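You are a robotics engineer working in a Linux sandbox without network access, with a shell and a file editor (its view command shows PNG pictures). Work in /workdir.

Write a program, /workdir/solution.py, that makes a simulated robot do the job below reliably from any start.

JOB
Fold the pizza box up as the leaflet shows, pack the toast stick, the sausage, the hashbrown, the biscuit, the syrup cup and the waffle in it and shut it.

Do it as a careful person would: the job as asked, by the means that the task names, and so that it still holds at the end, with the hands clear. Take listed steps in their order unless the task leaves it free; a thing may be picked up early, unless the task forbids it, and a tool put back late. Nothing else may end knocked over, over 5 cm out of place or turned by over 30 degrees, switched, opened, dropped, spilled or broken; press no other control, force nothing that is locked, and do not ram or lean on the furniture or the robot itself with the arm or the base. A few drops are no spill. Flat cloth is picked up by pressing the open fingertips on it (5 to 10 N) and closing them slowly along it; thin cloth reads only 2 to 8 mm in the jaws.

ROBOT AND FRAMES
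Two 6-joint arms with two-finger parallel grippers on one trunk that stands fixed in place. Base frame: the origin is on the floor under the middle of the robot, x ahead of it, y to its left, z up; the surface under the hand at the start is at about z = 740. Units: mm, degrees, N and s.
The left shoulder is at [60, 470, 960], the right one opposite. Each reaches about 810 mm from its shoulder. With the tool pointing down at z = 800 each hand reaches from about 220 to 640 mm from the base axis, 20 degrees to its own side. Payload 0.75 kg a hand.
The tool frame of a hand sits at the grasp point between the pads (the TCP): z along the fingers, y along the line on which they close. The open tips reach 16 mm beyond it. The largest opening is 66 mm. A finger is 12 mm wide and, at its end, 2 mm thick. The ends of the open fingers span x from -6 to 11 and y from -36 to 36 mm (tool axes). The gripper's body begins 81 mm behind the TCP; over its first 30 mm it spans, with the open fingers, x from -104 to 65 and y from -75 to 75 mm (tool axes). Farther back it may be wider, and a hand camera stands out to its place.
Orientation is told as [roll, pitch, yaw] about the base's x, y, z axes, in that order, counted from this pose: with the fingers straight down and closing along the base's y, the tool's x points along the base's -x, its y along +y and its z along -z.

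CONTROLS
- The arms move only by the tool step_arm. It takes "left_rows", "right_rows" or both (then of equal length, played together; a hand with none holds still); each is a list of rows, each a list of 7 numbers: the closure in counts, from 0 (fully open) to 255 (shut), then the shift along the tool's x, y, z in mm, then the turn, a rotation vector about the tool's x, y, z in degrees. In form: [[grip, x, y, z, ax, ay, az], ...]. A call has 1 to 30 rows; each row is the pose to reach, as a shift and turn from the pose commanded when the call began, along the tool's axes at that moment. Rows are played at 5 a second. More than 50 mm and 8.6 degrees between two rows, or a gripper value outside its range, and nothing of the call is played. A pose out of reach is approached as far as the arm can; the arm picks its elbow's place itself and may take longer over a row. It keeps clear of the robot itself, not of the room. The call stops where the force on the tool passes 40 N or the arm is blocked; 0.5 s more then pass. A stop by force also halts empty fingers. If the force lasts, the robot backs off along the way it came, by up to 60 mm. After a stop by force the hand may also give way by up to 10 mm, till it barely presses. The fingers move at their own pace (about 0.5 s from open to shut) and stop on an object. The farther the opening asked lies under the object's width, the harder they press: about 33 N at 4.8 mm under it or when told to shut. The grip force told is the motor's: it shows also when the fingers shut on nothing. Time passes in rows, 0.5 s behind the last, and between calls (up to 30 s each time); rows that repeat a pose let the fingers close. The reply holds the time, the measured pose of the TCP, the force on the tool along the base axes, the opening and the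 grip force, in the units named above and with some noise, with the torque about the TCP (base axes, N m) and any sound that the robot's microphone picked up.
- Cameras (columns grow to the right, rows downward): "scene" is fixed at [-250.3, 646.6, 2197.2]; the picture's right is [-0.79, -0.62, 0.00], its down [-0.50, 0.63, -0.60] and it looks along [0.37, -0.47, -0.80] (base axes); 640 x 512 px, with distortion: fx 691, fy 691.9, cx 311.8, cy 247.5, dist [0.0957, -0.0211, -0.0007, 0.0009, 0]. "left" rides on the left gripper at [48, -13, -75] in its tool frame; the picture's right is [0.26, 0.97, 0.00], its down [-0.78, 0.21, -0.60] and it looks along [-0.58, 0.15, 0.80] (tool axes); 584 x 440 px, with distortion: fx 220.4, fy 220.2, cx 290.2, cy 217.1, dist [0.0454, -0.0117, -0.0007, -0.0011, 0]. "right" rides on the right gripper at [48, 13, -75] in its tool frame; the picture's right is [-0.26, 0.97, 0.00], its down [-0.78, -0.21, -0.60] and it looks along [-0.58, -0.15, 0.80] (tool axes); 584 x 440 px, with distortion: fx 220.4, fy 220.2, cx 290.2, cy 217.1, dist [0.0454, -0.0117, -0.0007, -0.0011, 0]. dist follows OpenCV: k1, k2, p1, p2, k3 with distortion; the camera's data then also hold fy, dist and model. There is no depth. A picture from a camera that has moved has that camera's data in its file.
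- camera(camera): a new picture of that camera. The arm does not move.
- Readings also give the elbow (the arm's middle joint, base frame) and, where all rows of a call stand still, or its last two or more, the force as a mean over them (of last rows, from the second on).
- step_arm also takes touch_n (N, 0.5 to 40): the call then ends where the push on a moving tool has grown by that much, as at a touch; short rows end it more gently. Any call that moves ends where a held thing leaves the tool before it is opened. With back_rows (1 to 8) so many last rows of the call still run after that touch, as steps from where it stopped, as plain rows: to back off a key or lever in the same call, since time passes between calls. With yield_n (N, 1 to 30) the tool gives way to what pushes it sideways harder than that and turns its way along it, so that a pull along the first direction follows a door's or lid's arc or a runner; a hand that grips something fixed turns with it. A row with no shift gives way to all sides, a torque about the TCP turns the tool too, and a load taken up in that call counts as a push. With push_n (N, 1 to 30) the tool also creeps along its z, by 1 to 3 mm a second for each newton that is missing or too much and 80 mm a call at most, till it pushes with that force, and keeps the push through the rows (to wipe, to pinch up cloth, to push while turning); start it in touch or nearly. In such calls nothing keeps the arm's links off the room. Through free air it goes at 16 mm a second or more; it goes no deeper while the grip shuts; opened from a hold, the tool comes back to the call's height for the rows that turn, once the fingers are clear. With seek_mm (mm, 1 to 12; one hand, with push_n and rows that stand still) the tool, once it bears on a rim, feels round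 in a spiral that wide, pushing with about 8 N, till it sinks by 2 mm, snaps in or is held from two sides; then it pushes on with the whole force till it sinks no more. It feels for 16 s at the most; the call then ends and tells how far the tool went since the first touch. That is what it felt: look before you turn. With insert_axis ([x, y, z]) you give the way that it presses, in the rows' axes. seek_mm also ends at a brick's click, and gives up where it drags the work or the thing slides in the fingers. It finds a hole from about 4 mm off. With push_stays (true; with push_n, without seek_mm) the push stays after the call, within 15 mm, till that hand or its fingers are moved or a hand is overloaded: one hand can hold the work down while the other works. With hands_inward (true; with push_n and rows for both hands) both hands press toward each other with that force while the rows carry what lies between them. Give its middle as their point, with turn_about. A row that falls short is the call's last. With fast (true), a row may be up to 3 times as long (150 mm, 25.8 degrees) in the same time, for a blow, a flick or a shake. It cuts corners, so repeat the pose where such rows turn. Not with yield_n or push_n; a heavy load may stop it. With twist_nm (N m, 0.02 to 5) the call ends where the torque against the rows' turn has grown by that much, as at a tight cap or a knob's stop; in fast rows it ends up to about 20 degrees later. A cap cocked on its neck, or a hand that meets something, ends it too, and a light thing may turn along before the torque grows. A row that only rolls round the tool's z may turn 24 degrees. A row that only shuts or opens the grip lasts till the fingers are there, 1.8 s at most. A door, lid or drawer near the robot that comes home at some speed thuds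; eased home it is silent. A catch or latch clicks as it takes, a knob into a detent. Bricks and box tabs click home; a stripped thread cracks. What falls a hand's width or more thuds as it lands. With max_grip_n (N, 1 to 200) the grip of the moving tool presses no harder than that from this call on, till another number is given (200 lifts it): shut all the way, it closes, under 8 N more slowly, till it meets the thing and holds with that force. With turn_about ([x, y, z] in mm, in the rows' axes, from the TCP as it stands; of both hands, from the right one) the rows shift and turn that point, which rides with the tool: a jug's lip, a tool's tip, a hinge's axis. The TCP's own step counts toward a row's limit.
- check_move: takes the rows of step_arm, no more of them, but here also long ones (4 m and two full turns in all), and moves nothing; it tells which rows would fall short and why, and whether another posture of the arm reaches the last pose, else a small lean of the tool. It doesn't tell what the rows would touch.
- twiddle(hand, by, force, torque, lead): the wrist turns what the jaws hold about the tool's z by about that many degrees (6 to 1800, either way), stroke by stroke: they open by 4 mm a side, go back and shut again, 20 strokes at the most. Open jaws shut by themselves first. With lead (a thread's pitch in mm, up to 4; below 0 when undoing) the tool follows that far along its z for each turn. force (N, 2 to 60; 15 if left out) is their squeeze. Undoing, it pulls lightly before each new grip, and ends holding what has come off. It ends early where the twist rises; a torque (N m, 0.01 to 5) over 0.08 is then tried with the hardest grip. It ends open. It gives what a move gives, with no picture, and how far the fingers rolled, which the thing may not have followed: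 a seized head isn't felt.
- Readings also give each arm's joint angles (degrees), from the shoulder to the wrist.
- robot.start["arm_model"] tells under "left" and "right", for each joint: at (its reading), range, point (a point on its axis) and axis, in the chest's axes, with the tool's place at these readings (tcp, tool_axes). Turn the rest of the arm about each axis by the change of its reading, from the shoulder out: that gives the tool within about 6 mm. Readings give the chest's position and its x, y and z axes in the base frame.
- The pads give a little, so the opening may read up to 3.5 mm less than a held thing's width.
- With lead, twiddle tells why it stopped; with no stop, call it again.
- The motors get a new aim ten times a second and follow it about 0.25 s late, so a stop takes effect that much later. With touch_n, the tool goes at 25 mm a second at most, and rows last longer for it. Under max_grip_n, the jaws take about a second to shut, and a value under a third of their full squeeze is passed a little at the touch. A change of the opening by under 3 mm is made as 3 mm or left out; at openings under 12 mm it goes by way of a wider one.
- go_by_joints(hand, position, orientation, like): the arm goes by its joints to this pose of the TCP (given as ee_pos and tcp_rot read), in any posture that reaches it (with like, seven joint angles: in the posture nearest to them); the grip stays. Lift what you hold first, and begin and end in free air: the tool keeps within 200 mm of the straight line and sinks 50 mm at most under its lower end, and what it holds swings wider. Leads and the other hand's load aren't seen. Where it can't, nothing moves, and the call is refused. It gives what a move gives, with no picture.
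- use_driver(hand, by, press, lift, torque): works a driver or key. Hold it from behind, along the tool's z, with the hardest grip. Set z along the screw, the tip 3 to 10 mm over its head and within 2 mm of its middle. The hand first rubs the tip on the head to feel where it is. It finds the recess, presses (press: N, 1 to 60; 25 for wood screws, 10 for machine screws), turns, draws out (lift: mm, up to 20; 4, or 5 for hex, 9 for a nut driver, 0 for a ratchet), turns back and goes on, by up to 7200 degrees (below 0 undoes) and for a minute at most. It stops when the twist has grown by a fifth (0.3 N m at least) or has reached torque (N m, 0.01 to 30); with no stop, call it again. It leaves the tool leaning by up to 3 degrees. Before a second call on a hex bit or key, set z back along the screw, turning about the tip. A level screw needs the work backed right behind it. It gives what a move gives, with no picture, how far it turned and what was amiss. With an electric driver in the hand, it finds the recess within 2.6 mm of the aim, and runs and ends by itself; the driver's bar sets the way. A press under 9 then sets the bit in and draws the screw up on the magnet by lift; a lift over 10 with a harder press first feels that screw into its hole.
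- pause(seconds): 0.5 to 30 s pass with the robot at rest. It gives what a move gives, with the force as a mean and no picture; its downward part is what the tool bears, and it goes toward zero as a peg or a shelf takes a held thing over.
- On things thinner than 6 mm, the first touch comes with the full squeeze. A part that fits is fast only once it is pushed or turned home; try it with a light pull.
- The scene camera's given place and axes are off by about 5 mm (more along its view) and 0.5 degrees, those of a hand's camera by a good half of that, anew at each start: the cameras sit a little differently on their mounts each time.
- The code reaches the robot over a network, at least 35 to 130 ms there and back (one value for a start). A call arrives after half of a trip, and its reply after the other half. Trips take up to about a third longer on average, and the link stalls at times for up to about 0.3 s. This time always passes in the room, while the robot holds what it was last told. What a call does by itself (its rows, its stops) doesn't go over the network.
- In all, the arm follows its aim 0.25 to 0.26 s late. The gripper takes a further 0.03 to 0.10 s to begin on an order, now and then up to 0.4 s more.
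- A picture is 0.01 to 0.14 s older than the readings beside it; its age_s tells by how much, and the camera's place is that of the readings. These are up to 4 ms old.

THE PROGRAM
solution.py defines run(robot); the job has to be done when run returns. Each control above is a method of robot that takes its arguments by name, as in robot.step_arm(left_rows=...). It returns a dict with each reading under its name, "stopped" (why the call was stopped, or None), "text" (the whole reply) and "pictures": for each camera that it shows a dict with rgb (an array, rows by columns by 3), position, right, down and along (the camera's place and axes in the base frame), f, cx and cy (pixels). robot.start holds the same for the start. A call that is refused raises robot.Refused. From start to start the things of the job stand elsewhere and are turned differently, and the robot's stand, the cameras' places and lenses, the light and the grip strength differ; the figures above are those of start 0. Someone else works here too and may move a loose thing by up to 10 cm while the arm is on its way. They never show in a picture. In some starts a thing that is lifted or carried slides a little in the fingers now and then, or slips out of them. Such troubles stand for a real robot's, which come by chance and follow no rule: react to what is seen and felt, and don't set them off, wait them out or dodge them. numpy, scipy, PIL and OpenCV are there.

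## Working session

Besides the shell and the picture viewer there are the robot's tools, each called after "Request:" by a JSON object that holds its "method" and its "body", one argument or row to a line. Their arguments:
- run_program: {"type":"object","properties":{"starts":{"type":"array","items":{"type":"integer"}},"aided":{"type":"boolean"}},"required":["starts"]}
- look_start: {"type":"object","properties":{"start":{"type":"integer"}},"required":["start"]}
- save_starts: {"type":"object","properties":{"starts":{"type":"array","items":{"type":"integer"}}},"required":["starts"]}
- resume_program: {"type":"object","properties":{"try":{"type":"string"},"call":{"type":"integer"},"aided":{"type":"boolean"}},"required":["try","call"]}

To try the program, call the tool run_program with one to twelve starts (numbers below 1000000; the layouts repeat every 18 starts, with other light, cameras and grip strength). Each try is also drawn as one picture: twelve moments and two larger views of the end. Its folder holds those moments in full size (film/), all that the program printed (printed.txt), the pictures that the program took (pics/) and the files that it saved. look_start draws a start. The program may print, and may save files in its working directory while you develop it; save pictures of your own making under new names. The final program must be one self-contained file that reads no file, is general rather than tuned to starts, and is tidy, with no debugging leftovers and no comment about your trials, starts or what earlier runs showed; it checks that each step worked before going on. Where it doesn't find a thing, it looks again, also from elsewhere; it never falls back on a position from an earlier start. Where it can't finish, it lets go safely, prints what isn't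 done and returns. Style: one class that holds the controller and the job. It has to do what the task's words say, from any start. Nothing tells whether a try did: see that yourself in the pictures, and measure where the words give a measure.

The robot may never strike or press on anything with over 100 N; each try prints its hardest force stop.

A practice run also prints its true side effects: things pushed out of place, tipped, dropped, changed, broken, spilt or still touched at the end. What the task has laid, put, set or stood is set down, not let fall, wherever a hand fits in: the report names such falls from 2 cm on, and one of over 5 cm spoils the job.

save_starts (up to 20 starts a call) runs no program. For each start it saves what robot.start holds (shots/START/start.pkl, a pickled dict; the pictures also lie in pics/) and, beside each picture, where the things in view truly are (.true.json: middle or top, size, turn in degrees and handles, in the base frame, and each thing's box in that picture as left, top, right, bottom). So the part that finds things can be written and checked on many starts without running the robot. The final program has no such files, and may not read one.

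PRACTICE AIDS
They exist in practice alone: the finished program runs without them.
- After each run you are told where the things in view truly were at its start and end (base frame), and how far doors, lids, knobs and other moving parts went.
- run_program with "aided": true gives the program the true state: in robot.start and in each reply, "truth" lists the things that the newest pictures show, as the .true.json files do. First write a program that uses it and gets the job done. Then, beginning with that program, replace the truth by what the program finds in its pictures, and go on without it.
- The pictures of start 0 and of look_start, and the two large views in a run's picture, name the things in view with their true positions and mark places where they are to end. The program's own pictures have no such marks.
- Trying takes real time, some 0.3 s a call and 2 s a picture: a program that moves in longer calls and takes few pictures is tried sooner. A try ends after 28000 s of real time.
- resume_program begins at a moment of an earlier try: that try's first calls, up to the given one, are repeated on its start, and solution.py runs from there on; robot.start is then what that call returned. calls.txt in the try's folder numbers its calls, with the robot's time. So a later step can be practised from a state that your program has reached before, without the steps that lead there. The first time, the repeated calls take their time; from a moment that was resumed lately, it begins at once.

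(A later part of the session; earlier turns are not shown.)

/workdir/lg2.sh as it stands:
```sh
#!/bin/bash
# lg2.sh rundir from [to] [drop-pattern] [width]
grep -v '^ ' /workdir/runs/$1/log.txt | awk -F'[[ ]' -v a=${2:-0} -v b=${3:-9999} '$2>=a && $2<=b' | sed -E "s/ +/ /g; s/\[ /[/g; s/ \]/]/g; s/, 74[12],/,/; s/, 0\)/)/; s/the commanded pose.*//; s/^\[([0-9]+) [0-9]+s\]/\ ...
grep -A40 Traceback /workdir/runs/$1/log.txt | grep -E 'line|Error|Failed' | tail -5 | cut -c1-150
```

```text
truly, parts that move: pizza box front wall turns from 90 (shut) to 0 (open) degrees: -0 at the start, -0.2 to 0.3 on the way, 0 at the end; pizza box wall top turns from 90 (shut) to 0 (open) degrees: -0 at the start, -0.2 to 11.8 on the way, 1.2 at the end; pizza box right front ear turns from 90 (shut) to 0 (open) degrees: -0 at the start, -27.9 to 139.4 on the way, 73.8 at the end; pizza box right side turns from 90 (shut) to 0 (open) degrees: 0 at the start, 0 to 146.8 on the way, 87.4 at the end; pizza box inner wall turns from 90 (shut) to 0 (open) degrees: 0 at the start, 0 to 124.2 on the way, 66.9 at the end; pizza box left front ear turns from 90 (shut) to 0 (open) degrees: -0 at the start, -1 to 137.5 on the way, 80.8 at the end; pizza box left side turns from 90 (shut) to 0 (open) degrees: 0 at the start, 0 to 135.2 on the way, 69.3 at the end; pizza box back wall turns from 90 (shut) to 0 (open) degrees: -0 at the start, -0 to 0.2 on the way, -0 at the end
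Stopped because the arm stopped short: out of reach. Not done: folding the front wall, folding the wings and the flap, raising the back wall and the lid, packing the foods, shutting the lid.

start 209: the program ran to its end; ended at 1126 s after 517 calls; force stops 1, the hardest at 45 N; side effects: none; picture: runs/076_start209/film.png
truly, at the start (base frame, mm): pizza box middle [486.0, -276.0, 741.0], turned 166.0 degrees; toast stick middle [469.0, 256.0, 762.0], turned -176.0 degrees; pizza box inside top [486.0, -278.0, 743.0], turned 166.0 degrees; sausage middle [481.0, 196.0, 762.0], turned 179.0 degrees; hashbrown middle [518.0, 117.0, 760.0], turned -90.0 degrees; biscuit middle [428.0, 114.0, 764.0], turned -178.0 degrees; syrup cup middle [521.0, 22.0, 763.0], turned -178.0 degrees; waffle middle [431.0, 27.0, 760.0], turned -175.0 degrees; pizza box right front ear middle [397.0, -123.0, 741.0], turned to -0.0 degrees (shut 90.0, open 0.0); pizza box right side middle [366.0, -247.0, 741.0], turned to 0.0 degrees (shut 90.0, open 0.0); serving board middle [472.0, 141.0, 746.0], turned -178.0 degrees; pizza box front wall middle [517.0, -152.0, 741.0], turned to -0.0 degrees (shut 90.0, open 0.0); pizza box wall top middle [524.0, -123.0, 741.0], turned to -0.0 degrees (shut 90.0, open 0.0); pizza box inner wall middle [531.0, -95.0, 741.0], turned to 0.0 degrees (shut 90.0, open 0.0); pizza box right back ear middle [336.0, -370.0, 741.0], turned to 0.0 degrees (shut 90.0, open 0.0); pizza box back wall middle [455.0, -401.0, 741.0], turned to -0.0 degrees (shut 90.0, open 0.0)
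truly, at the end (base frame, mm): pizza box middle [383.0, -88.0, 758.0], turned 176.0 degrees; toast stick middle [469.0, 256.0, 762.0], turned -176.0 degrees; pizza box inside top [383.0, -90.0, 759.0], turned 176.0 degrees; sausage middle [481.0, 196.0, 762.0], turned 179.0 degrees; hashbrown middle [518.0, 117.0, 760.0], turned -90.0 degrees; biscuit middle [428.0, 114.0, 764.0], turned -178.0 degrees; syrup cup middle [521.0, 22.0, 763.0], turned -178.0 degrees; waffle middle [432.0, 32.0, 760.0], turned -178.0 degrees; pizza box left back ear middle [446.0, -201.0, 772.0], turned to 74.1 degrees (shut 90.0, open 0.0); pizza box right back ear middle [306.0, -193.0, 772.0], turned to 72.5 degrees (shut 90.0, open 0.0); pizza box back wall middle [375.0, -215.0, 743.0], turned to 3.9 degrees (shut 90.0, open 0.0); pizza box right side middle [285.0, -85.0, 785.0], turned to 87.4 degrees (shut 90.0, open 0.0); pizza box left side middle [481.0, -98.0, 785.0], turned to 86.1 degrees (shut 90.0, open 0.0); pizza box lid middle [367.0, -338.0, 742.0], turned to 3.6 degrees (shut 90.0, open 0.0); pizza box inner wall middle [391.0, 39.0, 838.0], turned to 74.5 degrees (shut 90.0, open 0.0); pizza box right lid wing middle [254.0, -334.0, 742.0], turned to 0.0 degrees (shut 90.0, open 0.0)
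truly, parts that move: pizza box right front ear turns from 90 (shut) to 0 (open) degrees: -0 at the start, -24.7 to 140.6 on the way, 83.6 at the end; pizza box right side turns from 90 (shut) to 0 (open) degrees: 0 at the start, 0 to 146.6 on the way, 87.4 at the end; pizza box front wall turns from 90 (shut) to 0 (open) degrees: -0 at the start, -1.2 to 87.2 on the way, 40.6 at the end; pizza box wall top turns from 90 (shut) to 0 (open) degrees: -0 at the start, -7.4 to 16.4 on the way, 1.2 at the end; pizza box inner wall turns from 90 (shut) to 0 (open) degrees: 0 at the start, -0.1 to 134.3 on the way, 74.5 at the end; pizza box right back ear turns from 90 (shut) to 0 (open) degrees: 0 at the start, -25.1 to 141.4 on the way, 72.5 at the end; pizza box back wall turns from 90 (shut) to 0 (open) degrees: -0 at the start, -0.4 to 3.9 on the way, 3.9 at the end; pizza box lid flap turns from 90 (shut) to 0 (open) degrees: 0 at the start, 0 to 0.1 on the way, 0.1 at the end
Stopped because the front wall's tabs aren't in their slots. Not done: folding the front wall, folding the wings and the flap, raising the back wall and the lid, packing the foods, shutting the lid.

start 211: the program ran to its end; ended at 1895 s after 789 calls; force stops 2, the hardest at 40 N; side effects: none; picture: runs/076_start211/film.png
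truly, at the start (base frame, mm): pizza box middle [503.0, -320.0, 741.0], turned 155.0 degrees; toast stick middle [546.0, 15.0, 762.0], turned 19.0 degrees; pizza box inside top [503.0, -321.0, 743.0], turned 155.0 degrees; sausage middle [519.0, 69.0, 762.0], turned 14.0 degrees; hashbrown middle [461.0, 135.0, 760.0], turned 105.0 degrees; biscuit middle [547.0, 162.0, 764.0], turned 17.0 degrees; syrup cup middle [433.0, 226.0, 763.0], turned 17.0 degrees; waffle middle [521.0, 245.0, 760.0], turned 20.0 degrees; pizza box right front ear middle [446.0, -152.0, 741.0], turned to -0.0 degrees (shut 90.0, open 0.0); pizza box right side middle [392.0, -268.0, 741.0], turned to 0.0 degrees (shut 90.0, open 0.0); serving board middle [512.0, 125.0, 746.0], turned 17.0 degrees; pizza box front wall middle [558.0, -204.0, 741.0], turned to -0.0 degrees (shut 90.0, open 0.0); pizza box wall top middle [570.0, -177.0, 741.0], turned to -0.0 degrees (shut 90.0, open 0.0); pizza box inner wall middle [583.0, -150.0, 741.0], turned to 0.0 degrees (shut 90.0, open 0.0); pizza box right back ear middle [338.0, -383.0, 741.0], turned to 0.0 degrees (shut 90.0, open 0.0); pizza box back wall middle [449.0, -436.0, 741.0], turned to -0.0 degrees (shut 90.0, open 0.0)
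truly, at the end (base frame, mm): pizza box middle [390.0, -157.0, 741.0], turned -178.0 degrees; toast stick middle [341.0, -202.0, 753.0], turned -89.0 degrees; pizza box inside top [390.0, -158.0, 743.0], turned -178.0 degrees; sausage middle [378.0, -207.0, 753.0], turned -89.0 degrees; hashbrown middle [462.0, 135.0, 760.0], turned 105.0 degrees; biscuit middle [548.0, 162.0, 764.0], turned 17.0 degrees; syrup cup middle [433.0, 226.0, 763.0], turned 17.0 degrees; waffle middle [522.0, 245.0, 760.0], turned 20.0 degrees; serving board middle [512.0, 125.0, 746.0], turned 17.0 degrees; pizza box wall top middle [387.0, -58.0, 795.0], turned to 78.8 degrees (shut 90.0, open 0.0); pizza box front wall middle [387.0, -55.0, 768.0], turned to 89.6 degrees (shut 90.0, open 0.0); pizza box inner wall middle [387.0, -62.0, 770.0], turned to 100.3 degrees (shut 90.0, open 0.0); pizza box left side middle [487.0, -154.0, 768.0], turned to 89.2 degrees (shut 90.0, open 0.0); pizza box right side middle [293.0, -160.0, 768.0], turned to 88.7 degrees (shut 90.0, open 0.0); pizza box left back ear middle [461.0, -250.0, 768.0], turned to 96.2 degrees (shut 90.0, open 0.0); pizza box lid flap middle [397.0, -365.0, 963.0], turned to 76.2 degrees (shut 90.0, open 0.0)
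truly, parts that move: pizza box right front ear turns from 90 (shut) to 0 (open) degrees: -0 at the start, -27.9 to 145.1 on the way, 89.6 at the end; pizza box right side turns from 90 (shut) to 0 (open) degrees: 0 at the start, 0 to 146.4 on the way, 88.7 at the end; pizza box front wall turns from 90 (shut) to 0 (open) degrees: -0 at the start, -0.2 to 91.1 on the way, 89.6 at the end; pizza box wall top turns from 90 (shut) to 0 (open) degrees: -0 at the start, -0.1 to 80.6 on the way, 78.8 at the end; pizza box inner wall turns from 90 (shut) to 0 (open) degrees: 0 at the start, -0.1 to 136.4 on the way, 100.3 at the end; pizza box right back ear turns from 90 (shut) to 0 (open) degrees: 0 at the start, -27.9 to 163.5 on the way, 92.1 at the end; pizza box back wall turns from 90 (shut) to 0 (open) degrees: -0 at the start, -1 to 39.2 on the way, 39.1 at the end; pizza box lid flap turns from 90 (shut) to 0 (open) degrees: 0 at the start, 0 to 147.6 on the way, 76.2 at the end
Stopped because the hashbrown isn't packed. Not done: packing the foods, shutting the lid.

start 214: the program ran to its end; ended at 579 s after 253 calls; force stops 2, the hardest at 40 N; side effects: none; picture: runs/076_start214/film.png
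truly, at the start (base frame, mm): pizza box middle [391.0, -163.0, 741.0], turned 146.0 degrees; toast stick middle [452.0, 113.0, 762.0], turned 26.0 degrees; pizza box inside top [390.0, -164.0, 743.0], turned 146.0 degrees; sausage middle [419.0, 164.0, 762.0], turned 21.0 degrees; hashbrown middle [355.0, 223.0, 760.0], turned 112.0 degrees; biscuit middle [437.0, 259.0, 764.0], turned 24.0 degrees; syrup cup middle [317.0, 310.0, 763.0], turned 24.0 degrees; waffle middle [402.0, 339.0, 760.0], turned 27.0 degrees; pizza box right side middle [289.0, -94.0, 741.0], turned to 0.0 degrees (shut 90.0, open 0.0); pizza box right front ear middle [361.0, 12.0, 741.0], turned to -0.0 degrees (shut 90.0, open 0.0); pizza box front wall middle [463.0, -56.0, 741.0], turned to -0.0 degrees (shut 90.0, open 0.0); pizza box wall top middle [480.0, -32.0, 741.0], turned to -0.0 degrees (shut 90.0, open 0.0); pizza box inner wall middle [496.0, -7.0, 741.0], turned to 0.0 degrees (shut 90.0, open 0.0); pizza box right back ear middle [218.0, -199.0, 741.0], turned to 0.0 degrees (shut 90.0, open 0.0); serving board middle [406.0, 218.0, 746.0], turned 24.0 degrees; pizza box back wall middle [319.0, -269.0, 741.0], turned to -0.0 degrees (shut 90.0, open 0.0)
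truly, at the end (base frame, mm): pizza box middle [314.0, -140.0, 741.0], turned 178.0 degrees; toast stick middle [452.0, 113.0, 762.0], turned 26.0 degrees; pizza box inside top [314.0, -142.0, 743.0], turned 178.0 degrees; sausage middle [419.0, 164.0, 762.0], turned 21.0 degrees; hashbrown middle [355.0, 223.0, 760.0], turned 112.0 degrees; biscuit middle [437.0, 259.0, 764.0], turned 24.0 degrees; syrup cup middle [317.0, 310.0, 763.0], turned 24.0 degrees; waffle middle [402.0, 339.0, 760.0], turned 27.0 degrees; pizza box right side middle [214.0, -136.0, 768.0], turned to 82.2 degrees (shut 90.0, open 0.0); pizza box right back ear middle [238.0, -242.0, 772.0], turned to 77.4 degrees (shut 90.0, open 0.0); pizza box right front ear middle [247.0, -35.0, 772.0], turned to 81.6 degrees (shut 90.0, open 0.0); pizza box back wall middle [309.0, -268.0, 741.0], turned to 0.0 degrees (shut 90.0, open 0.0); pizza box left back ear middle [381.0, -248.0, 771.0], turned to 76.2 degrees (shut 90.0, open 0.0); pizza box left side middle [413.0, -144.0, 768.0], turned to 84.2 degrees (shut 90.0, open 0.0); pizza box front wall middle [319.0, -12.0, 742.0], turned to 0.0 degrees (shut 90.0, open 0.0); pizza box left front ear middle [388.0, -41.0, 771.0], turned to 82.9 degrees (shut 90.0, open 0.0)
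truly, parts that move: pizza box right side turns from 90 (shut) to 0 (open) degrees: 0 at the start, 0 to 138.9 on the way, 82.2 at the end; pizza box right front ear turns from 90 (shut) to 0 (open) degrees: -0 at the start, -8.8 to 141.9 on the way, 81.6 at the end; pizza box front wall turns from 90 (shut) to 0 (open) degrees: -0 at the start, -0.6 to 0.5 on the way, 0 at the end; pizza box wall top turns from 90 (shut) to 0 (open) degrees: -0 at the start, -0.1 to 15.6 on the way, 3.6 at the end; pizza box inner wall turns from 90 (shut) to 0 (open) degrees: 0 at the start, 0 to 140.1 on the way, 72.5 at the end; pizza box right back ear turns from 90 (shut) to 0 (open) degrees: 0 at the start, -8.7 to 146.2 on the way, 77.4 at the end; pizza box back wall turns from 90 (shut) to 0 (open) degrees: -0 at the start, -0 to 0.3 on the way, 0 at the end; pizza box lid flap turns from 90 (shut) to 0 (open) degrees: 0 at the start, 0 to 0 on the way, 0 at the end
Stopped because it found no way there; nothing moved. Not done: folding the front wall, folding the wings and the flap, raising the back wall and the lid, packing the foods, shutting the lid.
```

```bash
cd /workdir; for d in runs/076_start*; do echo "== ${d#runs/076_start}"; grep -E 'RETRY|MARK|NOTE' $d/log.txt | sed -E 's/MARK //; s/ call [0-9]+//; s/^\[([0-9]+) [0-9]+s\]/\1/; s/the readings are.*//; s/RETRY/R/' | cut -c1-130 | awk '{ if ($0 ~ /R |NOTE/) printf "\n   %s", $0; else printf " | %s", $0 } END {print ""}' | sed -E 's/_front_ear/FE/g; s/_back_ear/BE/g'; done | cut -c1-200
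```

```text
== 198
 | 4 stage1 | 15 stage2 | 67 far | 117 near | 117 stage3 | 130 nearFE | 141 farFE | 150 farBE | 168 nearBE | 168 stage4
   196 NOTE ['stopped in row 4 (right hand): the force on the tool passed its limit at 41 N (
   198 R fold_easiest the arm stopped short: stopped in row 4 (right hand): the force on the tool passed its limit at 41 N (
   220 NOTE ['stopped in row 2 (right hand): the force on the tool passed its limit at 43 N (
   222 R fold_easiest the arm stopped short: stopped in row 2 (right hand): the force on the tool passed its limit at 43 N (
   234 NOTE ['stopped in row 7 (right hand): the held thing left the tool; the commanded pose is now the measured one'] | 253 inner
   268 R close_front the arm stopped short: out of reach
   275 R close_front the arm stopped short: out of reach
   282 R close_front the arm stopped short: out of reach
   289 R close_front the arm stopped short: out of reach | 293 end
== 199
 | 4 stage1 | 15 stage2 | 60 near
   93 NOTE ['stopped in row 9 (right hand): the held thing left the tool; the commanded pose is now the measured one'] | 108 far | 108 stage3 | 121 nearFE | 130 farBE | 140 farFE | 155 nearBE | 155 st
   224 R close_front the left hand's camera doesn't see the box | 240 ready
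   319 R close_front the front wall's tabs aren't in their slots | 334 ready
   369 NOTE ['stopped in row 7 (left hand): the held thing left the tool; the commanded pose is now the measured one']
   413 R close_front the front wall's tabs aren't in their slots | 428 ready
   467 R close_front the front wall doesn't come up | 475 end
== 200
 | 4 stage1 | 15 stage2 | 55 near | 102 far | 102 stage3
   108 NOTE ['stopped in row 13 (right hand): the force on the tool passed its limit at 40 N (
   110 R fold_easiest the arm stopped short: stopped in row 13 (right hand): the force on the tool passed its limit at 40 N ( | 126 farFE | 136 nearBE | 145 farBE
   150 NOTE ['stopped in row 13 (right hand): the force on the tool passed its limit at 40 N (
   152 R fold_easiest the arm stopped short: stopped in row 13 (right hand): the force on the tool passed its limit at 40 N ( | 166 nearFE | 166 stage4
   199 NOTE ['stopped in row 4 (right hand): the force on the tool passed its limit at 40 N (
   201 R fold_easiest the arm stopped short: stopped in row 4 (right hand): the force on the tool passed its limit at 40 N ( | 249 inner
   258 R close_front the arm stopped short: out of reach
   271 R close_front the arm stopped short: out of reach
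   278 R close_front the arm stopped short: out of reach
   285 R close_front the arm stopped short: out of reach | 289 end
== 202
 | 4 stage1 | 15 stage2 | 70 near | 125 far | 125 stage3 | 138 nearFE
   143 NOTE ['stopped in row 6 (right hand): the held thing left the tool; the commanded pose is now the measured one'] | 150 nearBE | 161 farFE | 171 farBE | 171 stage4 | 223 inner | 251 ready
   336 R close_front the front wall's tabs aren't in their slots | 357 ready
   368 NOTE ['stopped in row 3 (left hand): the force on the tool passed its limit at 41 N (
   370 R close_front the arm stopped short: stopped in row 3 (left hand): the force on the tool passed its limit at 41 N ( | 388 ready
   399 NOTE ['stopped in row 3 (left hand): the force on the tool passed its limit at 40 N (
   401 R close_front the arm stopped short: stopped in row 3 (left hand): the force on the tool passed its limit at 40 N ( | 419 ready
   433 NOTE ['stopped in row 3 (left hand): the force on the tool passed its limit at 41 N (
   435 R close_front the arm stopped short: stopped in row 3 (left hand): the force on the tool passed its limit at 41 N ( | 443 end
== 203
 | 4 stage1 | 15 stage2
   45 NOTE ['stopped in row 7 (right hand): the held thing left the tool; the commanded pose is now the measured one'] | 63 near | 123 far | 123 stage3 | 136 nearFE | 147 farFE | 158 farBE | 176 nearB
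   213 NOTE ['stopped in row 2 (right hand): the force on the tool passed its limit at 46 N (
   215 R fold_easiest the arm stopped short: stopped in row 2 (right hand): the force on the tool passed its limit at 46 N (
   243 NOTE ['stopped in row 6 (right hand): the held thing left the tool; the commanded pose is now the measured one'] | 262 inner
   271 R close_front the arm stopped short: out of reach | 285 end
== 204
 | 4 stage1 | 15 stage2
   45 NOTE ['stopped in row 16 (right hand): the held thing left the tool; the commanded pose is now the measured one'] | 53 far
   69 NOTE ['stopped in row 16 (right hand): the force on the tool passed its limit at 40 N (
   71 R fold_easiest the arm stopped short: stopped in row 16 (right hand): the force on the tool passed its limit at 40 N ( | 103 near | 103 stage3 | 117 nearFE | 129 farFE | 140 farBE | 151 nearBE |
   198 R close_front the arm stopped short: out of reach
   205 R close_front the arm stopped short: out of reach
   212 R close_front the arm stopped short: out of reach
   219 R close_front the arm stopped short: out of reach | 223 end
== 205
 | 4 stage1 | 15 stage2
   42 NOTE ['stopped in row 16 (right hand): the held thing left the tool; the commanded pose is now the measured one']
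   85 NOTE ['stopped in row 7 (right hand): the force on the tool passed its limit at 40 N (
   87 R fold_easiest the arm stopped short: stopped in row 7 (right hand): the force on the tool passed its limit at 40 N ( | 131 far
   174 NOTE ['stopped in row 7 (right hand): the held thing left the tool; the commanded pose is now the measured one'] | 180 near | 180 stage3 | 195 nearFE | 206 farFE
   214 NOTE ['stopped in row 6 (right hand): the held thing left the tool; the commanded pose is now the measured one']
   220 R fold_easiest the near back ear isn't folded in | 235 farBE
   246 R fold_easiest the near back ear isn't folded in | 266 nearBE | 266 stage4 | 312 inner
   321 R close_front the arm stopped short: out of reach
   334 R close_front the arm stopped short: out of reach
   341 R close_front the arm stopped short: out of reach
   348 R close_front the arm stopped short: out of reach | 352 end
== 206
 | 4 stage1 | 15 stage2 | 60 far | 110 near | 110 stage3
   116 NOTE ['stopped in row 13 (right hand): the force on the tool passed its limit at 40 N (
   118 R fold_easiest the arm stopped short: stopped in row 13 (right hand): the force on the tool passed its limit at 40 N ( | 133 farFE | 144 farBE | 155 nearFE | 172 nearBE | 172 stage4 | 214 inner
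   229 R close_front the arm stopped short: out of reach
   236 R close_front the arm stopped short: out of reach
   243 R close_front the arm stopped short: out of reach
   250 R close_front the arm stopped short: out of reach | 254 end
== 207
 | 4 stage1 | 15 stage2
   51 NOTE ['stopped in row 7 (right hand): the held thing left the tool; the commanded pose is now the measured one'] | 68 near | 106 far | 106 stage3 | 119 nearFE | 130 farFE
   138 NOTE ['stopped in row 6 (right hand): the held thing left the tool; the commanded pose is now the measured one'] | 144 farBE | 164 nearBE | 164 stage4
   191 NOTE ['stopped in row 16 (right hand): the held thing left the tool; the commanded pose is now the measured one']
   192 NOTE ['stopped (right hand): the held thing left the tool; the commanded pose is now the measured one'] | 208 inner
   217 R close_front the arm stopped short: out of reach
   230 R close_front the arm stopped short: out of reach
   237 R close_front the arm stopped short: out of reach
   244 R close_front the arm stopped short: out of reach | 248 end
== 209
 | 4 stage1 | 15 stage2 | 60 near
   75 NOTE ['stopped in row 5 (right hand): the held thing left the tool; the commanded pose is now the measured one'] | 114 far | 114 stage3 | 128 nearFE | 139 nearBE | 156 farFE | 167 farBE | 167 st
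   184 NOTE ['stopped in row 1 (right hand): the force on the tool passed its limit at 45 N (
   186 R fold_easiest the arm stopped short: stopped in row 1 (right hand): the force on the tool passed its limit at 45 N (
   222 NOTE ['stopped in row 16 (right hand): the held thing left the tool; the commanded pose is now the measured one'] | 238 inner
   266 R close_front the left hand's camera doesn't see the box | 282 ready
   319 NOTE ['stopped in row 7 (left hand): the held thing left the tool; the commanded pose is now the measured one']
   360 R close_front the front wall's tabs aren't in their slots | 381 ready
   427 R close_front the front wall doesn't come up | 445 ready
   503 NOTE ['stopped in row 3 (left hand): the held thing left the tool; the commanded pose is now the measured one']
   513 R close_front the front wall's tabs aren't in their slots | 517 end
== 211
 | 4 stage1 | 15 stage2
   24 NOTE ['stopped in row 3 (right hand): the force on the tool passed its limit at 40 N (
   26 R fold_easiest the arm stopped short: stopped in row 3 (right hand): the force on the tool passed its limit at 40 N (
   41 NOTE ['stopped in row 5 (right hand): the held thing left the tool; the commanded pose is now the measured one'] | 80 far | 121 near | 121 stage3 | 135 nearFE | 147 nearBE | 158 farFE | 169 farB
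   285 NOTE ['stopped in row 4 (left hand): the held thing left the tool; the commanded pose is now the measured one']
   327 R close_front the front wall's tabs aren't in their slots | 348 ready
   391 R close_front the front wall doesn't come up | 409 ready
   442 NOTE ['stopped in row 4 (left hand): the held thing left the tool; the commanded pose is now the measured one']
   469 NOTE ['heard: click, click'] | 477 stage5
   498 NOTE ['stopped in row 5 (right hand): the held thing left the tool; the commanded pose is now the measured one'] | 531 near_wing
   545 NOTE ['stopped in row 16 (right hand): the force on the tool passed its limit at 40 N (
   547 R fold_easiest the arm stopped short: stopped in row 16 (right hand): the force on the tool passed its limit at 40 N ( | 598 far_wing | 629 flap | 629 stage6 | 684 stage7 | 789 end
== 214
 | 4 stage1 | 15 stage2
   34 NOTE ['stopped in row 16 (right hand): the force on the tool passed its limit at 40 N (
   36 R fold_easiest the arm stopped short: stopped in row 16 (right hand): the force on the tool passed its limit at 40 N ( | 72 near
   81 NOTE ['stopped in row 14 (right hand): the force on the tool passed its limit at 40 N (
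   83 R fold_easiest the arm stopped short: stopped in row 14 (right hand): the force on the tool passed its limit at 40 N (
   124 NOTE ['stopped in row 6 (right hand): the held thing left the tool; the commanded pose is now the measured one'] | 142 far | 142 stage3 | 154 nearFE | 164 farFE | 175 farBE | 191 nearBE | 191 s
   244 R close_front the arm stopped short: out of reach | 252 end
```

```bash
cd /workdir; ./lg2.sh 076_start204 185 200; grep -E '^19[3-8] ' runs/076_start204/calls.txt | cut -c1-200; grep -n -i -B1 -A1 'reach' runs/076_start204/printed.txt | head -10 | cut -c1-400; grep -h ' place ' runs/076_start{198,200,203,205}/log.txt | cut -c1-90 | tail -32; ls runs/076_start204 | grep -v -E 'shot|ov_'
```

```text
185 leant err [-0.8 -0.1 -2.] w 7.8 gf 14.2 F [-3.6 0.1 19.9] (393,-432,20) NFE=84 top=9 inner=140 near=78 FFE=80 far=66
189 look right 80/0 d [-7.2 8. 0.] top=23~3/3 inner=63~3/72 far=72~2/66
189 crease inner 0 1 0 46.0 86
189 MARK inner call 189
189 place [-84. 240. -24.] 54 27 now 481 room 25
195 look right 117/0 d [-4.2 2.7 0.4] far=72~1/66~4/69
195 place [0. 0. 0.] 31 31 now 31 room 35
198 RETRY close_front the arm stopped short: out of reach
193 454.0 s step_arm
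194 458.4 s step_arm
195 458.4 s camera
196 464.8 s step_arm
197 465.5 s go_by_joints
198 466.3 s go_by_joints
1:Stopped because the arm stopped short: out of reach. Not done: folding the front wall, folding the wings and the flap, raising the back wall and the lid, packing the foods, shutting the lid.
[125 262s] place [0. 0. 0.] 13 0 now 13 room 16
[136 301s] place [0. 0. 0.] 15 0 now 15 room 10
[147 340s] place [0. 0. 0.] 12 0 now 12 room 15
[158 365s] place [ 12. -12.   0.] 17 0 now 18 room 20
[164 381s] place [0. 0. 0.] 1 0 now 1 room 20
[176 411s] place [ -12. -240.   60.] 44 16 now 380 room 20
[183 435s] place [0. 0. 0.] 15 15 now 15 room 19
[219 495s] place [0. 0. 0.] 23 23 now 23 room 14
[262 568s] place [-108.  240.  -18.] 74 47 now 614 room 72
[268 587s] place [0. 0. 0.] 49 49 now 49 room 67
[275 602s] place [ 0. 72.  0.] 44 23 now 49 room 17
[281 618s] place [0. 0. 0.] 24 24 now 24 room 19
[15 27s] place [0. 0. 0.] 51 51 now 51 room 69
[91 183s] place [-72.  72.   0.] 55 35 now 63 room 24
[100 202s] place [0. 0. 0.] 35 35 now 35 room 16
[131 280s] place [120. -12. -54.] 24 0 now 398 room 40
[139 304s] place [0. 0. 0.] 1 1 now 1 room 40
[182 389s] place [0. 0. 0.] 0 0 now 0 room 35
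[195 434s] place [0. 0. 0.] 0 0 now 0 room 37
[206 477s] place [0. 0. 0.] 0 0 now 0 room 33
[224 514s] place [0. 0. 0.] 0 0 now 0 room 41
[235 540s] place [0. 0. 0.] 19 19 now 19 room 41
[250 575s] place [24.  0.  0.] 33 16 now 46 room 27
[256 592s] place [0. 0. 0.] 16 16 now 16 room 28
[266 617s] place [ -12. -240.   48.] 46 19 now 346 room 20
[272 639s] place [0. 0. 0.] 19 19 now 19 room 21
[312 714s] place [-120.  240.  -12.] 69 43 now 587 room 89
[318 734s] place [0. 0. 0.] 43 43 now 43 room 89
[325 750s] place [ 0. 72.  0.] 37 15 now 43 room 17
[331 766s] place [0. 0. 0.] 15 15 now 15 room 16
[338 781s] place [0. 0. 0.] 15 15 now 15 room 16
[345 796s] place [0. 0. 0.] 15 15 now 15 room 16
calls.txt
data.pkl
film
film.png
log.txt
mark_end.pkl
mark_far.pkl
mark_far_back_ear.pkl
mark_far_front_ear.pkl
mark_inner.pkl
mark_near.pkl
mark_near_back_ear.pkl
mark_near_front_ear.pkl
mark_stage1.pkl
mark_stage2.pkl
mark_stage3.pkl
mark_stage4.pkl
pics
printed.txt
solution.py
```

```bash
cd /workdir; ./lg2.sh 076_start211 245 480 'NBE|FBE|FW|NW|flap|back|lid' 150 | grep -v -E ' (feel|lift|go) ' | cut -c1-150
```

```text
246 look left 67/2 d [-5.1 1.2 -0.5] top=27~3/2 inner=87~3/72 far=76~2/87 near=78~3/88 NFE=82~4/85
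246 look left 45/4 d [-5.1 0.9 -0.5] top=27~3/2 inner=87~3/72 far=77~2/87 near=78~3/88 NFE=82~4/85
246 look left 41/34 d [-5.2 1.2 -0.5] top=27~3/2 inner=87~3/72 far=77~2/87 near=78~3/88 NFE=82~4/85
246 look left 42/29 d [-5.3 1.2 -0.5] top=27~3/2 inner=86~3/72 far=77~2/87 near=78~3/88 NFE=82~3/85
246 look left 40/3 d [-5.1 0.8 -0.5] top=27~3/2 inner=87~3/72 far=77~2/87 near=78~3/88 NFE=81~1/85
246 MARK ready call 246
246 front 1 4 13.089836395530233
248 look left 19/0 d [-5.3 0.9 -0.5] top=27~3/2 inner=86~3/72 far=77~2/87 near=78~3/88 NFE=82~2/85
281 up err [2.5 -1.3 0.1] w 56.8 gf 0.0 F [-0.5 -3.6 21.6] (395,-230,3) NFE=90 front=90 top=1 inner=72 FFE=90
282 over (103,39,45,66.0) [105.9 46.4] err [3.3 1.7 7.5] w 66.0 gf 0.2 F [-2. 10. 4.] (396,-231,3) NFE=99 front=91 top=1 inner=72 FFE=94
283 over (103,32,48,66.0) [106.1 28.] err [1.8 2.4 -4.2] w 66.0 gf 0.1 F [1.5 2.3 -0.6] (396,-232,3) NFE=90 front=89 top=2 inner=79 FFE=89
284 over (103,32,48,48) [105.5 28.9] err [1.9 2.4 -3.6] w 47.1 gf 1.1 F [-1.3 5.4 2.6] (396,-232,3) NFE=90 front=90 top=4 inner=96 FFE=90
285 NOTE ['stopped in row 4 (left hand): the held thing left the tool; 
287 over (103,32,48,40) [105.4 29.9] err [1.9 2.1 -2.3] w 39.8 gf 2.2 F [1.6 1.5 0.9] (397,-232,3) NFE=90 front=90 top=5 inner=107 FFE=90
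288 over (103,32,48,34) [105.5 29.6] err [1.9 2.2 -2.3] w 34.5 gf 1.4 F [1.9 -0. 2.9] (397,-232,3) NFE=90 front=90 top=6 inner=118 FFE=90
289 over (103,32,48,29) [104.8 29.9] err [1.7 1. -1.1] w 31.7 gf 9.7 F [4.4 -1.9 2.1] (397,-232,3) NFE=90 front=90 top=8 inner=121 FFE=90
290 over (103,32,48,25) [104.6 29.7] err [1.8 -0.1 -0.2] w 30.4 gf 13.2 F [2.5 -1.7 4.4] (396,-232,3) NFE=90 front=90 top=9 inner=124 FFE=90
295 push 58 39 err [-0.1 -0.4 -0.2] w 45.1 gf 0.0 F [-0.2 0.2 -1.3] (396,-233,743,3,1) NFE=90 near=86 front=90 top=10 inner=129 far=86 FFE=90
296 push 66 30 err [-0.3 1.3 0.4] w 45.1 gf 0.1 F [-0.1 0.7 -0.2] (396,-233,743,3,1) NFE=90 near=86 front=90 top=10 inner=130 far=86 FFE=90
297 push 76 23 err [3.1 -2.4 4.3] w 44.2 gf 0.0 F [-1.7 -4.3 6.9] (400,-231,746,4,3) NFE=90 near=87 front=90 top=18 inner=129 far=87 FFE=90
298 push 86 19 err [5. -6.2 4.9] w 45.3 gf 1.0 F [-2.1 -7.7 4.6] (401,-231,752,4,6) NFE=90 near=87 front=90 top=33 inner=126 far=87 FFE=90
299 push 90 17 err [7.4 -8.7 1.3] w 45.1 gf 0.0 F [0.5 -7.7 3.1] (401,-230,755,4,7) NFE=90 near=87 front=90 top=40 inner=124 far=87 FFE=90
301 press 10 pull 4.0 astray 2.4 err [6.6 5.9 -2.4] w 17.2 gf 23.8 F [-0. 9. 8.5] (403,-230,780,4,23) NFE=90 near=88 front=90 top=57 inner=120 far=88 
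303 press 14 pull 5.0 astray 2.1 err [6.7 5.8 -2.6] w 17.0 gf 24.1 F [0.3 8.7 12.3] (403,-231,781,4,23) NFE=90 near=88 front=90 top=58 inner=120 far=8
305 press 18 pull 5.8 astray 1.8 err [6.9 5.5 -2.8] w 17.0 gf 24.2 F [-0.7 9.9 17.4] (403,-231,781,4,23) NFE=90 near=88 front=90 top=58 inner=120 far=
307 press 22 pull 6.5 astray 1.5 err [7. 5.1 -3.] w 16.8 gf 23.6 F [-0.4 8. 19.1] (403,-231,781,4,23) NFE=90 near=88 front=90 top=59 inner=120 far=88 
309 press 25 pull 7.1 astray 1.4 err [6.9 5.1 -3.] w 16.8 gf 23.9 F [1.4 5.9 21.4] (403,-231,782,4,24) NFE=90 near=88 front=90 top=60 inner=119 far=88
311 press 28 pull 7.7 astray 1.4 err [7. 5.1 -3.3] w 16.8 gf 23.9 F [1.4 6.3 24.2] (403,-231,782,4,24) NFE=90 near=88 front=90 top=60 inner=119 far=88
313 press 31 pull 8.2 astray 1.5 err [6.8 5.2 -3.4] w 16.8 gf 23.8 F [0.4 8.7 26.2] (403,-231,782,4,24) NFE=90 near=88 front=90 top=61 inner=118 far=8
315 press 33 pull 8.9 astray 1.3 err [6.7 5. -3.3] w 16.8 gf 23.4 F [1.8 6.7 27.3] (403,-231,782,4,24) NFE=90 near=88 front=90 top=61 inner=118 far=88
317 press 33 pull 9.4 astray 1.2 err [6.6 4.9 -3.4] w 16.8 gf 23.8 F [3. 6.2 29.1] (403,-231,783,4,24) NFE=90 near=88 front=90 top=61 inner=118 far=88
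319 press 33 pull 9.8 astray 1.0 err [6.6 4.7 -3.5] w 16.8 gf 23.2 F [1. 8.1 28.2] (403,-231,783,4,24) NFE=90 near=88 front=90 top=61 inner=118 far=88
320 eased err [6.4 4.7 -3.2] w 17.7 gf 9.2 F [-0.4 5.8 2.3] (403,-231,782,4,24) NFE=90 near=88 front=90 top=61 inner=118 far=88 FFE=90
323 loose err [-1.2 -0.9 1.2] w 45.3 gf 0.2 F [1.7 -2.1 -1.3] (395,-246,3) NFE=86 near=88 front=59 top=35 inner=80 far=87 FFE=86
327 look right 121/0 d [-7.7 2.7 0.6] front=46~5/nan top=90~4/35 inner=3~7/74 far=78~2/87 FFE=82~2/85 near=78~3/88
327 RETRY close_front the front wall's tabs aren't in their slots
331 look right 126/0 d [-7.5 2.2 0.5] inner=5~7/74 far=78~2/87 FFE=82~2/85 near=78~3/88 NFE=81~2/86
331 place [-36. 72. -6.] 51 30 now 67 room 24
337 look right 126/0 d [-7. 1.8 0.] inner=7~7/74 far=78~2/87 FFE=82~2/85 near=78~3/88 NFE=82~2/86
337 place [0. 0. 0.] 30 30 now 30 room 23
347 look right 125/0 d [-7.6 1.9 -0.1] inner=7~6/74 far=78~2/87 FFE=82~2/85 near=78~3/88 NFE=82~2/86
348 MARK ready call 348
348 front 1 0 1.3368626260882306
350 look left 22/0 d [-7.6 1.8 -0.1] front=40~2/51 top=90~4/35 inner=8~6/74 far=78~2/87 FFE=82~2/85 near=78~3/88 NFE=81~2/86
391 RETRY close_front the front wall doesn't come up
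398 look right 121/0 d [-6.2 0.2 -0.] front=93~1/nan inner=94~5/67 far=79~2/86 near=78~3/88 NFE=81~2/86
398 place [0. 0. 0.] 31 31 now 31 room 51
408 look right 124/0 d [-6.4 0.2 -0.2] inner=94~5/67 far=79~2/87 near=78~3/88 NFE=81~2/86
409 MARK ready call 409
409 front 1 0 1.8026912733530642
411 look left 23/0 d [-6.8 0.3 -0.1] front=93~2/28 top=90~5/31 inner=94~5/67 far=79~2/87 near=78~3/88 NFE=81~2/86
437 up err [1.1 -0.4 -0.2] w 55.4 gf 0.1 F [-0. -2. 20.1] (360,-174,-2) NFE=101 front=91 top=34 inner=73 FFE=97
438 over (103,39,45,66.0) [106.4 31.7] err [0.9 2.9 -7.6] w 66.0 gf 0.0 F [1.8 2.3 0.1] (361,-174,-2) NFE=89 front=88 top=34 inner=73 FFE=89
439 over (103,32,48,66.0) [106.9 23.5] err [-0.8 3.3 -8.8] w 66.0 gf 0.1 F [-0.5 5.4 0.7] (361,-174,-2) NFE=88 front=82 top=34 inner=73 FFE=88
440 over (103,32,48,48) [105.8 24.1] err [-0.7 2.4 -8.] w 48.5 gf 1.3 F [3. 2.3 -0.7] (360,-174,-2) NFE=89 front=84 top=34 inner=77 FFE=89
441 over (103,32,48,40) [105.3 24.5] err [-0.7 1.7 -7.3] w 41.2 gf 3.0 F [4. -1. -1.4] (360,-174,-2) NFE=89 front=86 top=32 inner=90 FFE=89
442 NOTE ['stopped in row 4 (left hand): the held thing left the tool; 
444 over (103,32,48,34) [104.1 25.6] err [-1.2 2. -7.5] w 31.5 gf 17.4 F [3.2 -2.4 -0.2] (361,-174,-2) NFE=90 front=89 top=30 inner=112 FFE=90
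445 over (103,32,48,29) [104.1 22.9] err [-4.8 -0.3 -7.8] w 32.9 gf 14.0 F [3.7 -2. -0.6] (360,-174,-2) NFE=89 front=88 top=31 inner=112 FFE=89
446 over (103,32,48,25) [104. 23.] err [-4.6 -1.7 -6.1] w 32.9 gf 13.6 F [3.8 -4.9 5.6] (360,-174,-2) NFE=89 front=88 top=31 inner=112 FFE=89
449 push 58 39 err [0.6 0. -0.4] w 44.4 gf 0.0 F [0.3 0.2 -0.9] (360,-174,752,-2,6) NFE=89 near=88 front=88 top=47 inner=103 far=88 FFE=89
450 push 66 30 err [0.2 1.6 1.1] w 44.4 gf 0.1 F [0.3 0.1 -0.7] (360,-174,753,-2,6) NFE=89 near=88 front=88 top=48 inner=103 far=88 FFE=89
451 push 76 23 err [-0.7 1.4 1.3] w 44.6 gf 0.3 F [1.1 -1.7 1.3] (360,-174,755,-2,8) NFE=90 near=88 front=89 top=49 inner=111 far=88 FFE=90
452 push 86 19 err [3.6 -0.1 0.7] w 44.4 gf 0.1 F [1. -2.5 0.4] (360,-174,760,-2,11) NFE=90 near=88 front=90 top=54 inner=121 far=88 FFE=90
453 push 90 17 err [3.9 -2.4 0.7] w 44.4 gf 0.0 F [0.2 -4.1 0.6] (361,-173,762,-2,12) NFE=90 near=88 front=90 top=58 inner=120 far=88 FFE=90
455 press 10 pull 4.0 astray -0.4 err [-2.9 2.7 -7.2] w 18.4 gf 24.2 F [-0.6 5.8 8.9] (362,-172,781,-2,23) NFE=90 near=88 front=90 top=61 inner=119 fa
457 press 14 pull 3.8 astray -0.2 err [-2.4 2.9 -7.4] w 18.4 gf 24.3 F [-0.2 5.8 11.6] (362,-172,782,-3,24) NFE=90 near=88 front=90 top=61 inner=118 f
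459 press 18 pull 3.8 astray -0.1 err [-2.2 3.1 -7.5] w 18.2 gf 24.0 F [0.6 3.3 16.5] (362,-172,782,-3,24) NFE=90 near=88 front=90 top=61 inner=118 fa
461 press 22 pull 3.7 astray -0.0 err [-2.6 3.3 -7.8] w 17.7 gf 23.0 F [-2.8 6.3 21.1] (362,-171,783,-3,24) NFE=90 near=88 front=90 top=62 inner=117 f
463 press 25 pull 3.7 astray 0.0 err [-2.8 3.3 -8.4] w 17.7 gf 23.0 F [-4.4 8.6 25.1] (362,-171,783,-2,24) NFE=90 near=88 front=90 top=65 inner=115 fa
465 press 28 pull 3.7 astray 0.3 err [-4.5 3.7 -9.8] w 17.5 gf 22.8 F [-4.1 8.1 27.6] (361,-170,784,-2,25) NFE=90 near=88 front=90 top=69 inner=111 fa
467 press 31 pull 3.8 astray -0.3 err [-6.3 3.1 -11.9] w 17.2 gf 22.6 F [5. -2. 17.6] (359,-169,786,-2,26) NFE=90 near=88 front=90 top=75 inner=105 fa
469 NOTE ['heard: click,click']
469 press 33 pull 3.7 astray -0.3 err [-10. 3.3 -14.8] w 16.6 gf 20.4 F [-1.9 3.3 27.9] (356,-167,789,-2,28) NFE=90 near=89 front=90 top=80 inner=100 
470 eased err [-10.7 3.1 -15.2] w 17.2 gf 9.2 F [0.2 -0.8 -2.1] (356,-167,789,-2,28) NFE=90 near=89 front=90 top=81 inner=100 far=89 FFE=90
473 loose err [-4.3 -0.2 -3.9] w 44.6 gf 0.1 F [1. -1.3 -0.6] (356,-176,-3) NFE=90 near=89 front=90 top=80 inner=100 far=89 FFE=90
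477 look right 119/0 d [-6.3 1.3 0.1] front=91~1/90 top=90~6/80 inner=65~16/100 far=80~2/89 near=78~3/89
477 MARK stage5 call 477
477 place [228. -132. -60.] 33 0 now 67 room 35
```

```bash
cd /workdir; f() { ./lg2.sh $1 $2 $3 'NBE|FBE|FW|NW|flap|back|lid|near|far' 190 | grep -v -E ' (feel|lift) |NOTE|press (1|2)' | sed -E 's/ gf [0-9.]+//' | cut -c1-140; }; f 076_start199 218 320 | grep -v -E ' press 3'; echo; f 076_start209 283 340 | grep -v -E ' press 3| go ';
```

```text
224 look left 60/34 d [-7.6 -0.1 -0.4] top=29~4/8 inner=43~4/63~2/86~2/84
224 look left 50/0 d [-7. -0.7 -0.5] top=29~4/8 inner=43~4/63~2/86~2/84
224 look left 75/64 d [-7.9 -0.2 -0.3] top=29~4/8 inner=43~4/63~2/86~2/84
224 look left 75/12 d [-8. -0.2 -0.3] top=29~4/8 inner=43~4/63~2/86~2/84
224 look left 65/20 d [-7.7 -0.3 -0.4] top=29~4/8 inner=43~4/63~2/86~2/84
224 RETRY close_front the left hand's camera doesn't see the box
229 look right 137/0 d [-7.6 -0.3 -0.4]~2/86~2/84
229 place [0. 0. 0.] 0 0 now 0 room 63
239 look right 135/0 d [-8. 0.2 0.4]~2/86 FFE=87~2/84~2/84
240 MARK ready call 240
240 front 1 0 0.006296411093254985
242 look left 70/0 d [-8.3 0.4 0.4] top=29~3/8 inner=43~3/63~2/86 FFE=87~1/84~2/84
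270 go [149. 15. 33. 66.] [150.5 12.6] err [0.6 1.8 -2.5] w 66.0 F [1.2 -0.8 -1.5] (364,-87,1) NFE=82 front=17 top=8 inner=63 FFE=84
271 go [142. 25. 34. 66.] [144.2 23.1] err [0.4 1.9 -2.] w 66.0 F [-0.1 1.2 -1.9] (364,-87,1) NFE=82 front=28 top=8 inner=63 FFE=84
272 go [134. 34. 35. 66.] [137.4 31.8] err [0.8 3.1 -2.4] w 66.0 F [0.2 1.1 -2.6] (364,-87,1) NFE=82 front=40 top=8 inner=63 FFE=84
273 go [124. 41. 37. 66.] [124.7 41.1] err [1.4 0.2 -0.2] w 66.0 F [-0.3 1.8 -0.9] (364,-87,1) NFE=83 front=57 top=8 inner=63 FFE=85
274 go [116. 45. 39. 66.] [115.5 46.1] err [0.8 -0.2 0.9] w 66.0 F [-0.6 2.6 -2.5] (364,-87,1) NFE=86 front=70 top=8 inner=63 FFE=86
275 go [108. 47. 40. 66.] [106.9 48.6] err [0.6 -0.8 2.2] w 66.0 F [0.5 2.6 -2.2] (364,-87,1) NFE=88 front=81 top=8 inner=63 FFE=88
276 go [103. 46. 42. 66.] [103. 49.4] err [0.8 -0.2 3.] w 66.0 F [-0. 2.4 -0.7] (364,-87,1) NFE=89 front=86 top=8 inner=63 FFE=89
277 go [103. 46. 42. 66.] [102.4 49.7] err [0.7 -0.6 3.4] w 66.0 F [-0.1 3.8 0.4] (364,-87,1) NFE=89 front=87 top=8 inner=63 FFE=89
277 up err [0.3 -0.9 0.2] w 55.2 F [-1.1 -0.3 19.4] (364,-87,1) NFE=89 front=87 top=8 inner=63 FFE=89
278 over (103,39,45,66.0) [104.5 38.1] err [-0.1 1.4 -1.] w 66.0 F [0.7 2.9 1.6] (364,-87,1) NFE=88 front=81 top=7 inner=64 FFE=88
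279 over (103,32,48,66.0) [103.6 38.4] err [0.4 -0.1 6.6] w 66.0 F [-5.4 14. 16.7] (364,-88,1) NFE=88 front=81 inner=66 FFE=88
280 over (103,32,48,48) [111. 24.3] err [0.9 6.1 -6.1] w 52.8 F [-1. 5.1 2.5] (365,-88,1) NFE=85 front=56 top=9 inner=102 FFE=85
281 over (103,32,48,40) [111.3 24.2] err [0.9 3.9 -3.4] w 52.4 F [0.2 3.7 1.8] (365,-88,1) NFE=84 front=56 top=9 inner=103 FFE=85
282 over (103,32,48,34) [111.7 23.7] err [0.8 2.6 -1.8] w 51.6 F [-1.1 6.5 6.2] (365,-88,1) NFE=83 front=54 top=9 inner=104 FFE=85
283 over (103,32,48,29) [111.9 23.3] err [0.7 1.5 -0.3] w 51.4 F [2.2 1.3 4.8] (365,-88,1) NFE=83 front=54 top=9 inner=105 FFE=85
284 over (103,32,48,25) [111.8 23.1] err [0.7 0. 0.9] w 51.2 F [0.1 0.8 7.5] (365,-88,1) NFE=84 front=53 top=9 inner=105 FFE=85
285 let go err [0.5 -0.1 0.8] w 50.8 F [-0.8 3.6 6.9] (364,-88,1) NFE=84 front=53 top=9 inner=105 FFE=85
287 push 58 39 err [0.2 -0.8 0.1] w 43.4 F [0.6 -0.6 0.3] (364,-89,1) NFE=84 front=52 top=9 inner=107 FFE=84
288 push 66 30 err [-1.1 2.7 1.6] w 43.4 F [0.4 -0.3 0.1] (365,-89,1) NFE=84 front=52 top=9 inner=107 FFE=84
289 push 76 23 err [-2.4 2.8 1.8] w 43.4 F [-0.6 -0.7 -0.3] (365,-89,1) NFE=84 front=52 top=9 inner=107 FFE=84
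290 push 86 19 err [-4.9 5.8 2.6] w 43.4 F [1.4 0.9 -0.1] (365,-89,1) NFE=85 front=52 top=9 inner=108 FFE=85
291 push 90 17 err [-6.2 4.7 1.3] w 43.4 F [-0.1 -0.2 -0.2] (365,-89,1) NFE=85 front=51 top=9 inner=108 FFE=85
312 eased err [-2.3 -0.9 -2.2] w 46.4 F [-0.3 -0.5 -0.1] (363,-92,2) NFE=89 front=46 top=10 inner=112 FFE=89
315 loose err [-1.7 0.9 -3.2] w 46.2 F [1.3 -1. 1.2] (363,-93,746,1,2) NFE=87 front=44 top=11 inner=112 FFE=87
319 look right 123/0 d [-8.4 -0.6 0.5] front=93~1/nan inner=95~4/64~2/86 FFE=88~1/85~2/84
319 RETRY close_front the front wall's tabs aren't in their slots

284 look left 77/0 d [-7.1 1.1 0.2] top=44~4/4 inner=32~4/70~2/86~2/88 NFE=81~1/75
316 up err [1.1 -1. 1.] w 55.5 F [-1.3 -2.5 17.7] (365,-204,2) NFE=89 front=86 top=4 inner=70 FFE=89
317 over (103,39,45,66.0) [104. 38.2] err [0.3 0.9 -1.] w 65.9 F [0.5 3. 0.9] (365,-204,2) NFE=88 front=80 top=4 inner=74 FFE=88
318 over (103,32,48,66.0) [106.2 24.6] err [-0.9 2.7 -7.8] w 65.9 F [3. 1.1 -0.4] (365,-205,2) NFE=84 front=62 top=4 inner=71 FFE=85
321 over (103,32,48,48) [110.9 21.5] err [2. 5.5 -10.4] w 49.2 F [1. 3.4 0.5] (367,-207,1) NFE=84 front=43 top=5 inner=93 FFE=84
322 over (103,32,48,40) [111.6 18.7] err [1.8 5.7 -11.8] w 44.8 F [-0.1 6.6 0.4] (368,-207,1) NFE=84 front=36 top=4 inner=102 FFE=84
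323 over (103,32,48,34) [112.3 17.2] err [1.8 5.4 -11.3] w 44.4 F [-2.1 6.4 2.3] (368,-207,1) NFE=84 front=35 top=3 inner=105 FFE=84
324 over (103,32,48,29) [113.8 14.6] err [1.4 5.5 -12.1] w 44.0 F [0.8 0.3 0.7] (368,-207,1) NFE=84 front=32 top=5 inner=107 FFE=84
325 over (103,32,48,25) [114.4 12.6] err [0.3 5.2 -12.6] w 44.0 F [1.5 0.2 2.] (367,-207,1) NFE=84 front=29 top=5 inner=108 FFE=84
328 push 58 39 err [1.6 0.3 -0.3] w 43.7 F [0.6 0.7 -0.1] (362,-210,1) NFE=84 front=29 top=6 inner=109 FFE=84
329 push 66 30 err [-0.9 -0.5 -0.8] w 43.7 F [-0.6 0. -0.1] (362,-210,1) NFE=84 front=29 top=6 inner=109 FFE=84
330 push 76 23 err [-1.9 2.9 0.6] w 43.7 F [-0.6 -0.7 0.9] (362,-210,1) NFE=84 front=29 top=6 inner=109 FFE=84
331 push 86 19 err [-2.4 5. 1.] w 43.7 F [-1.1 -0.9 -0.3] (362,-210,1) NFE=84 front=29 top=6 inner=109 FFE=84
332 push 90 17 err [-3.4 5. 1.5] w 43.7 F [0.1 0.6 -1.3] (362,-211,1) NFE=84 front=29 top=6 inner=109 FFE=84
```

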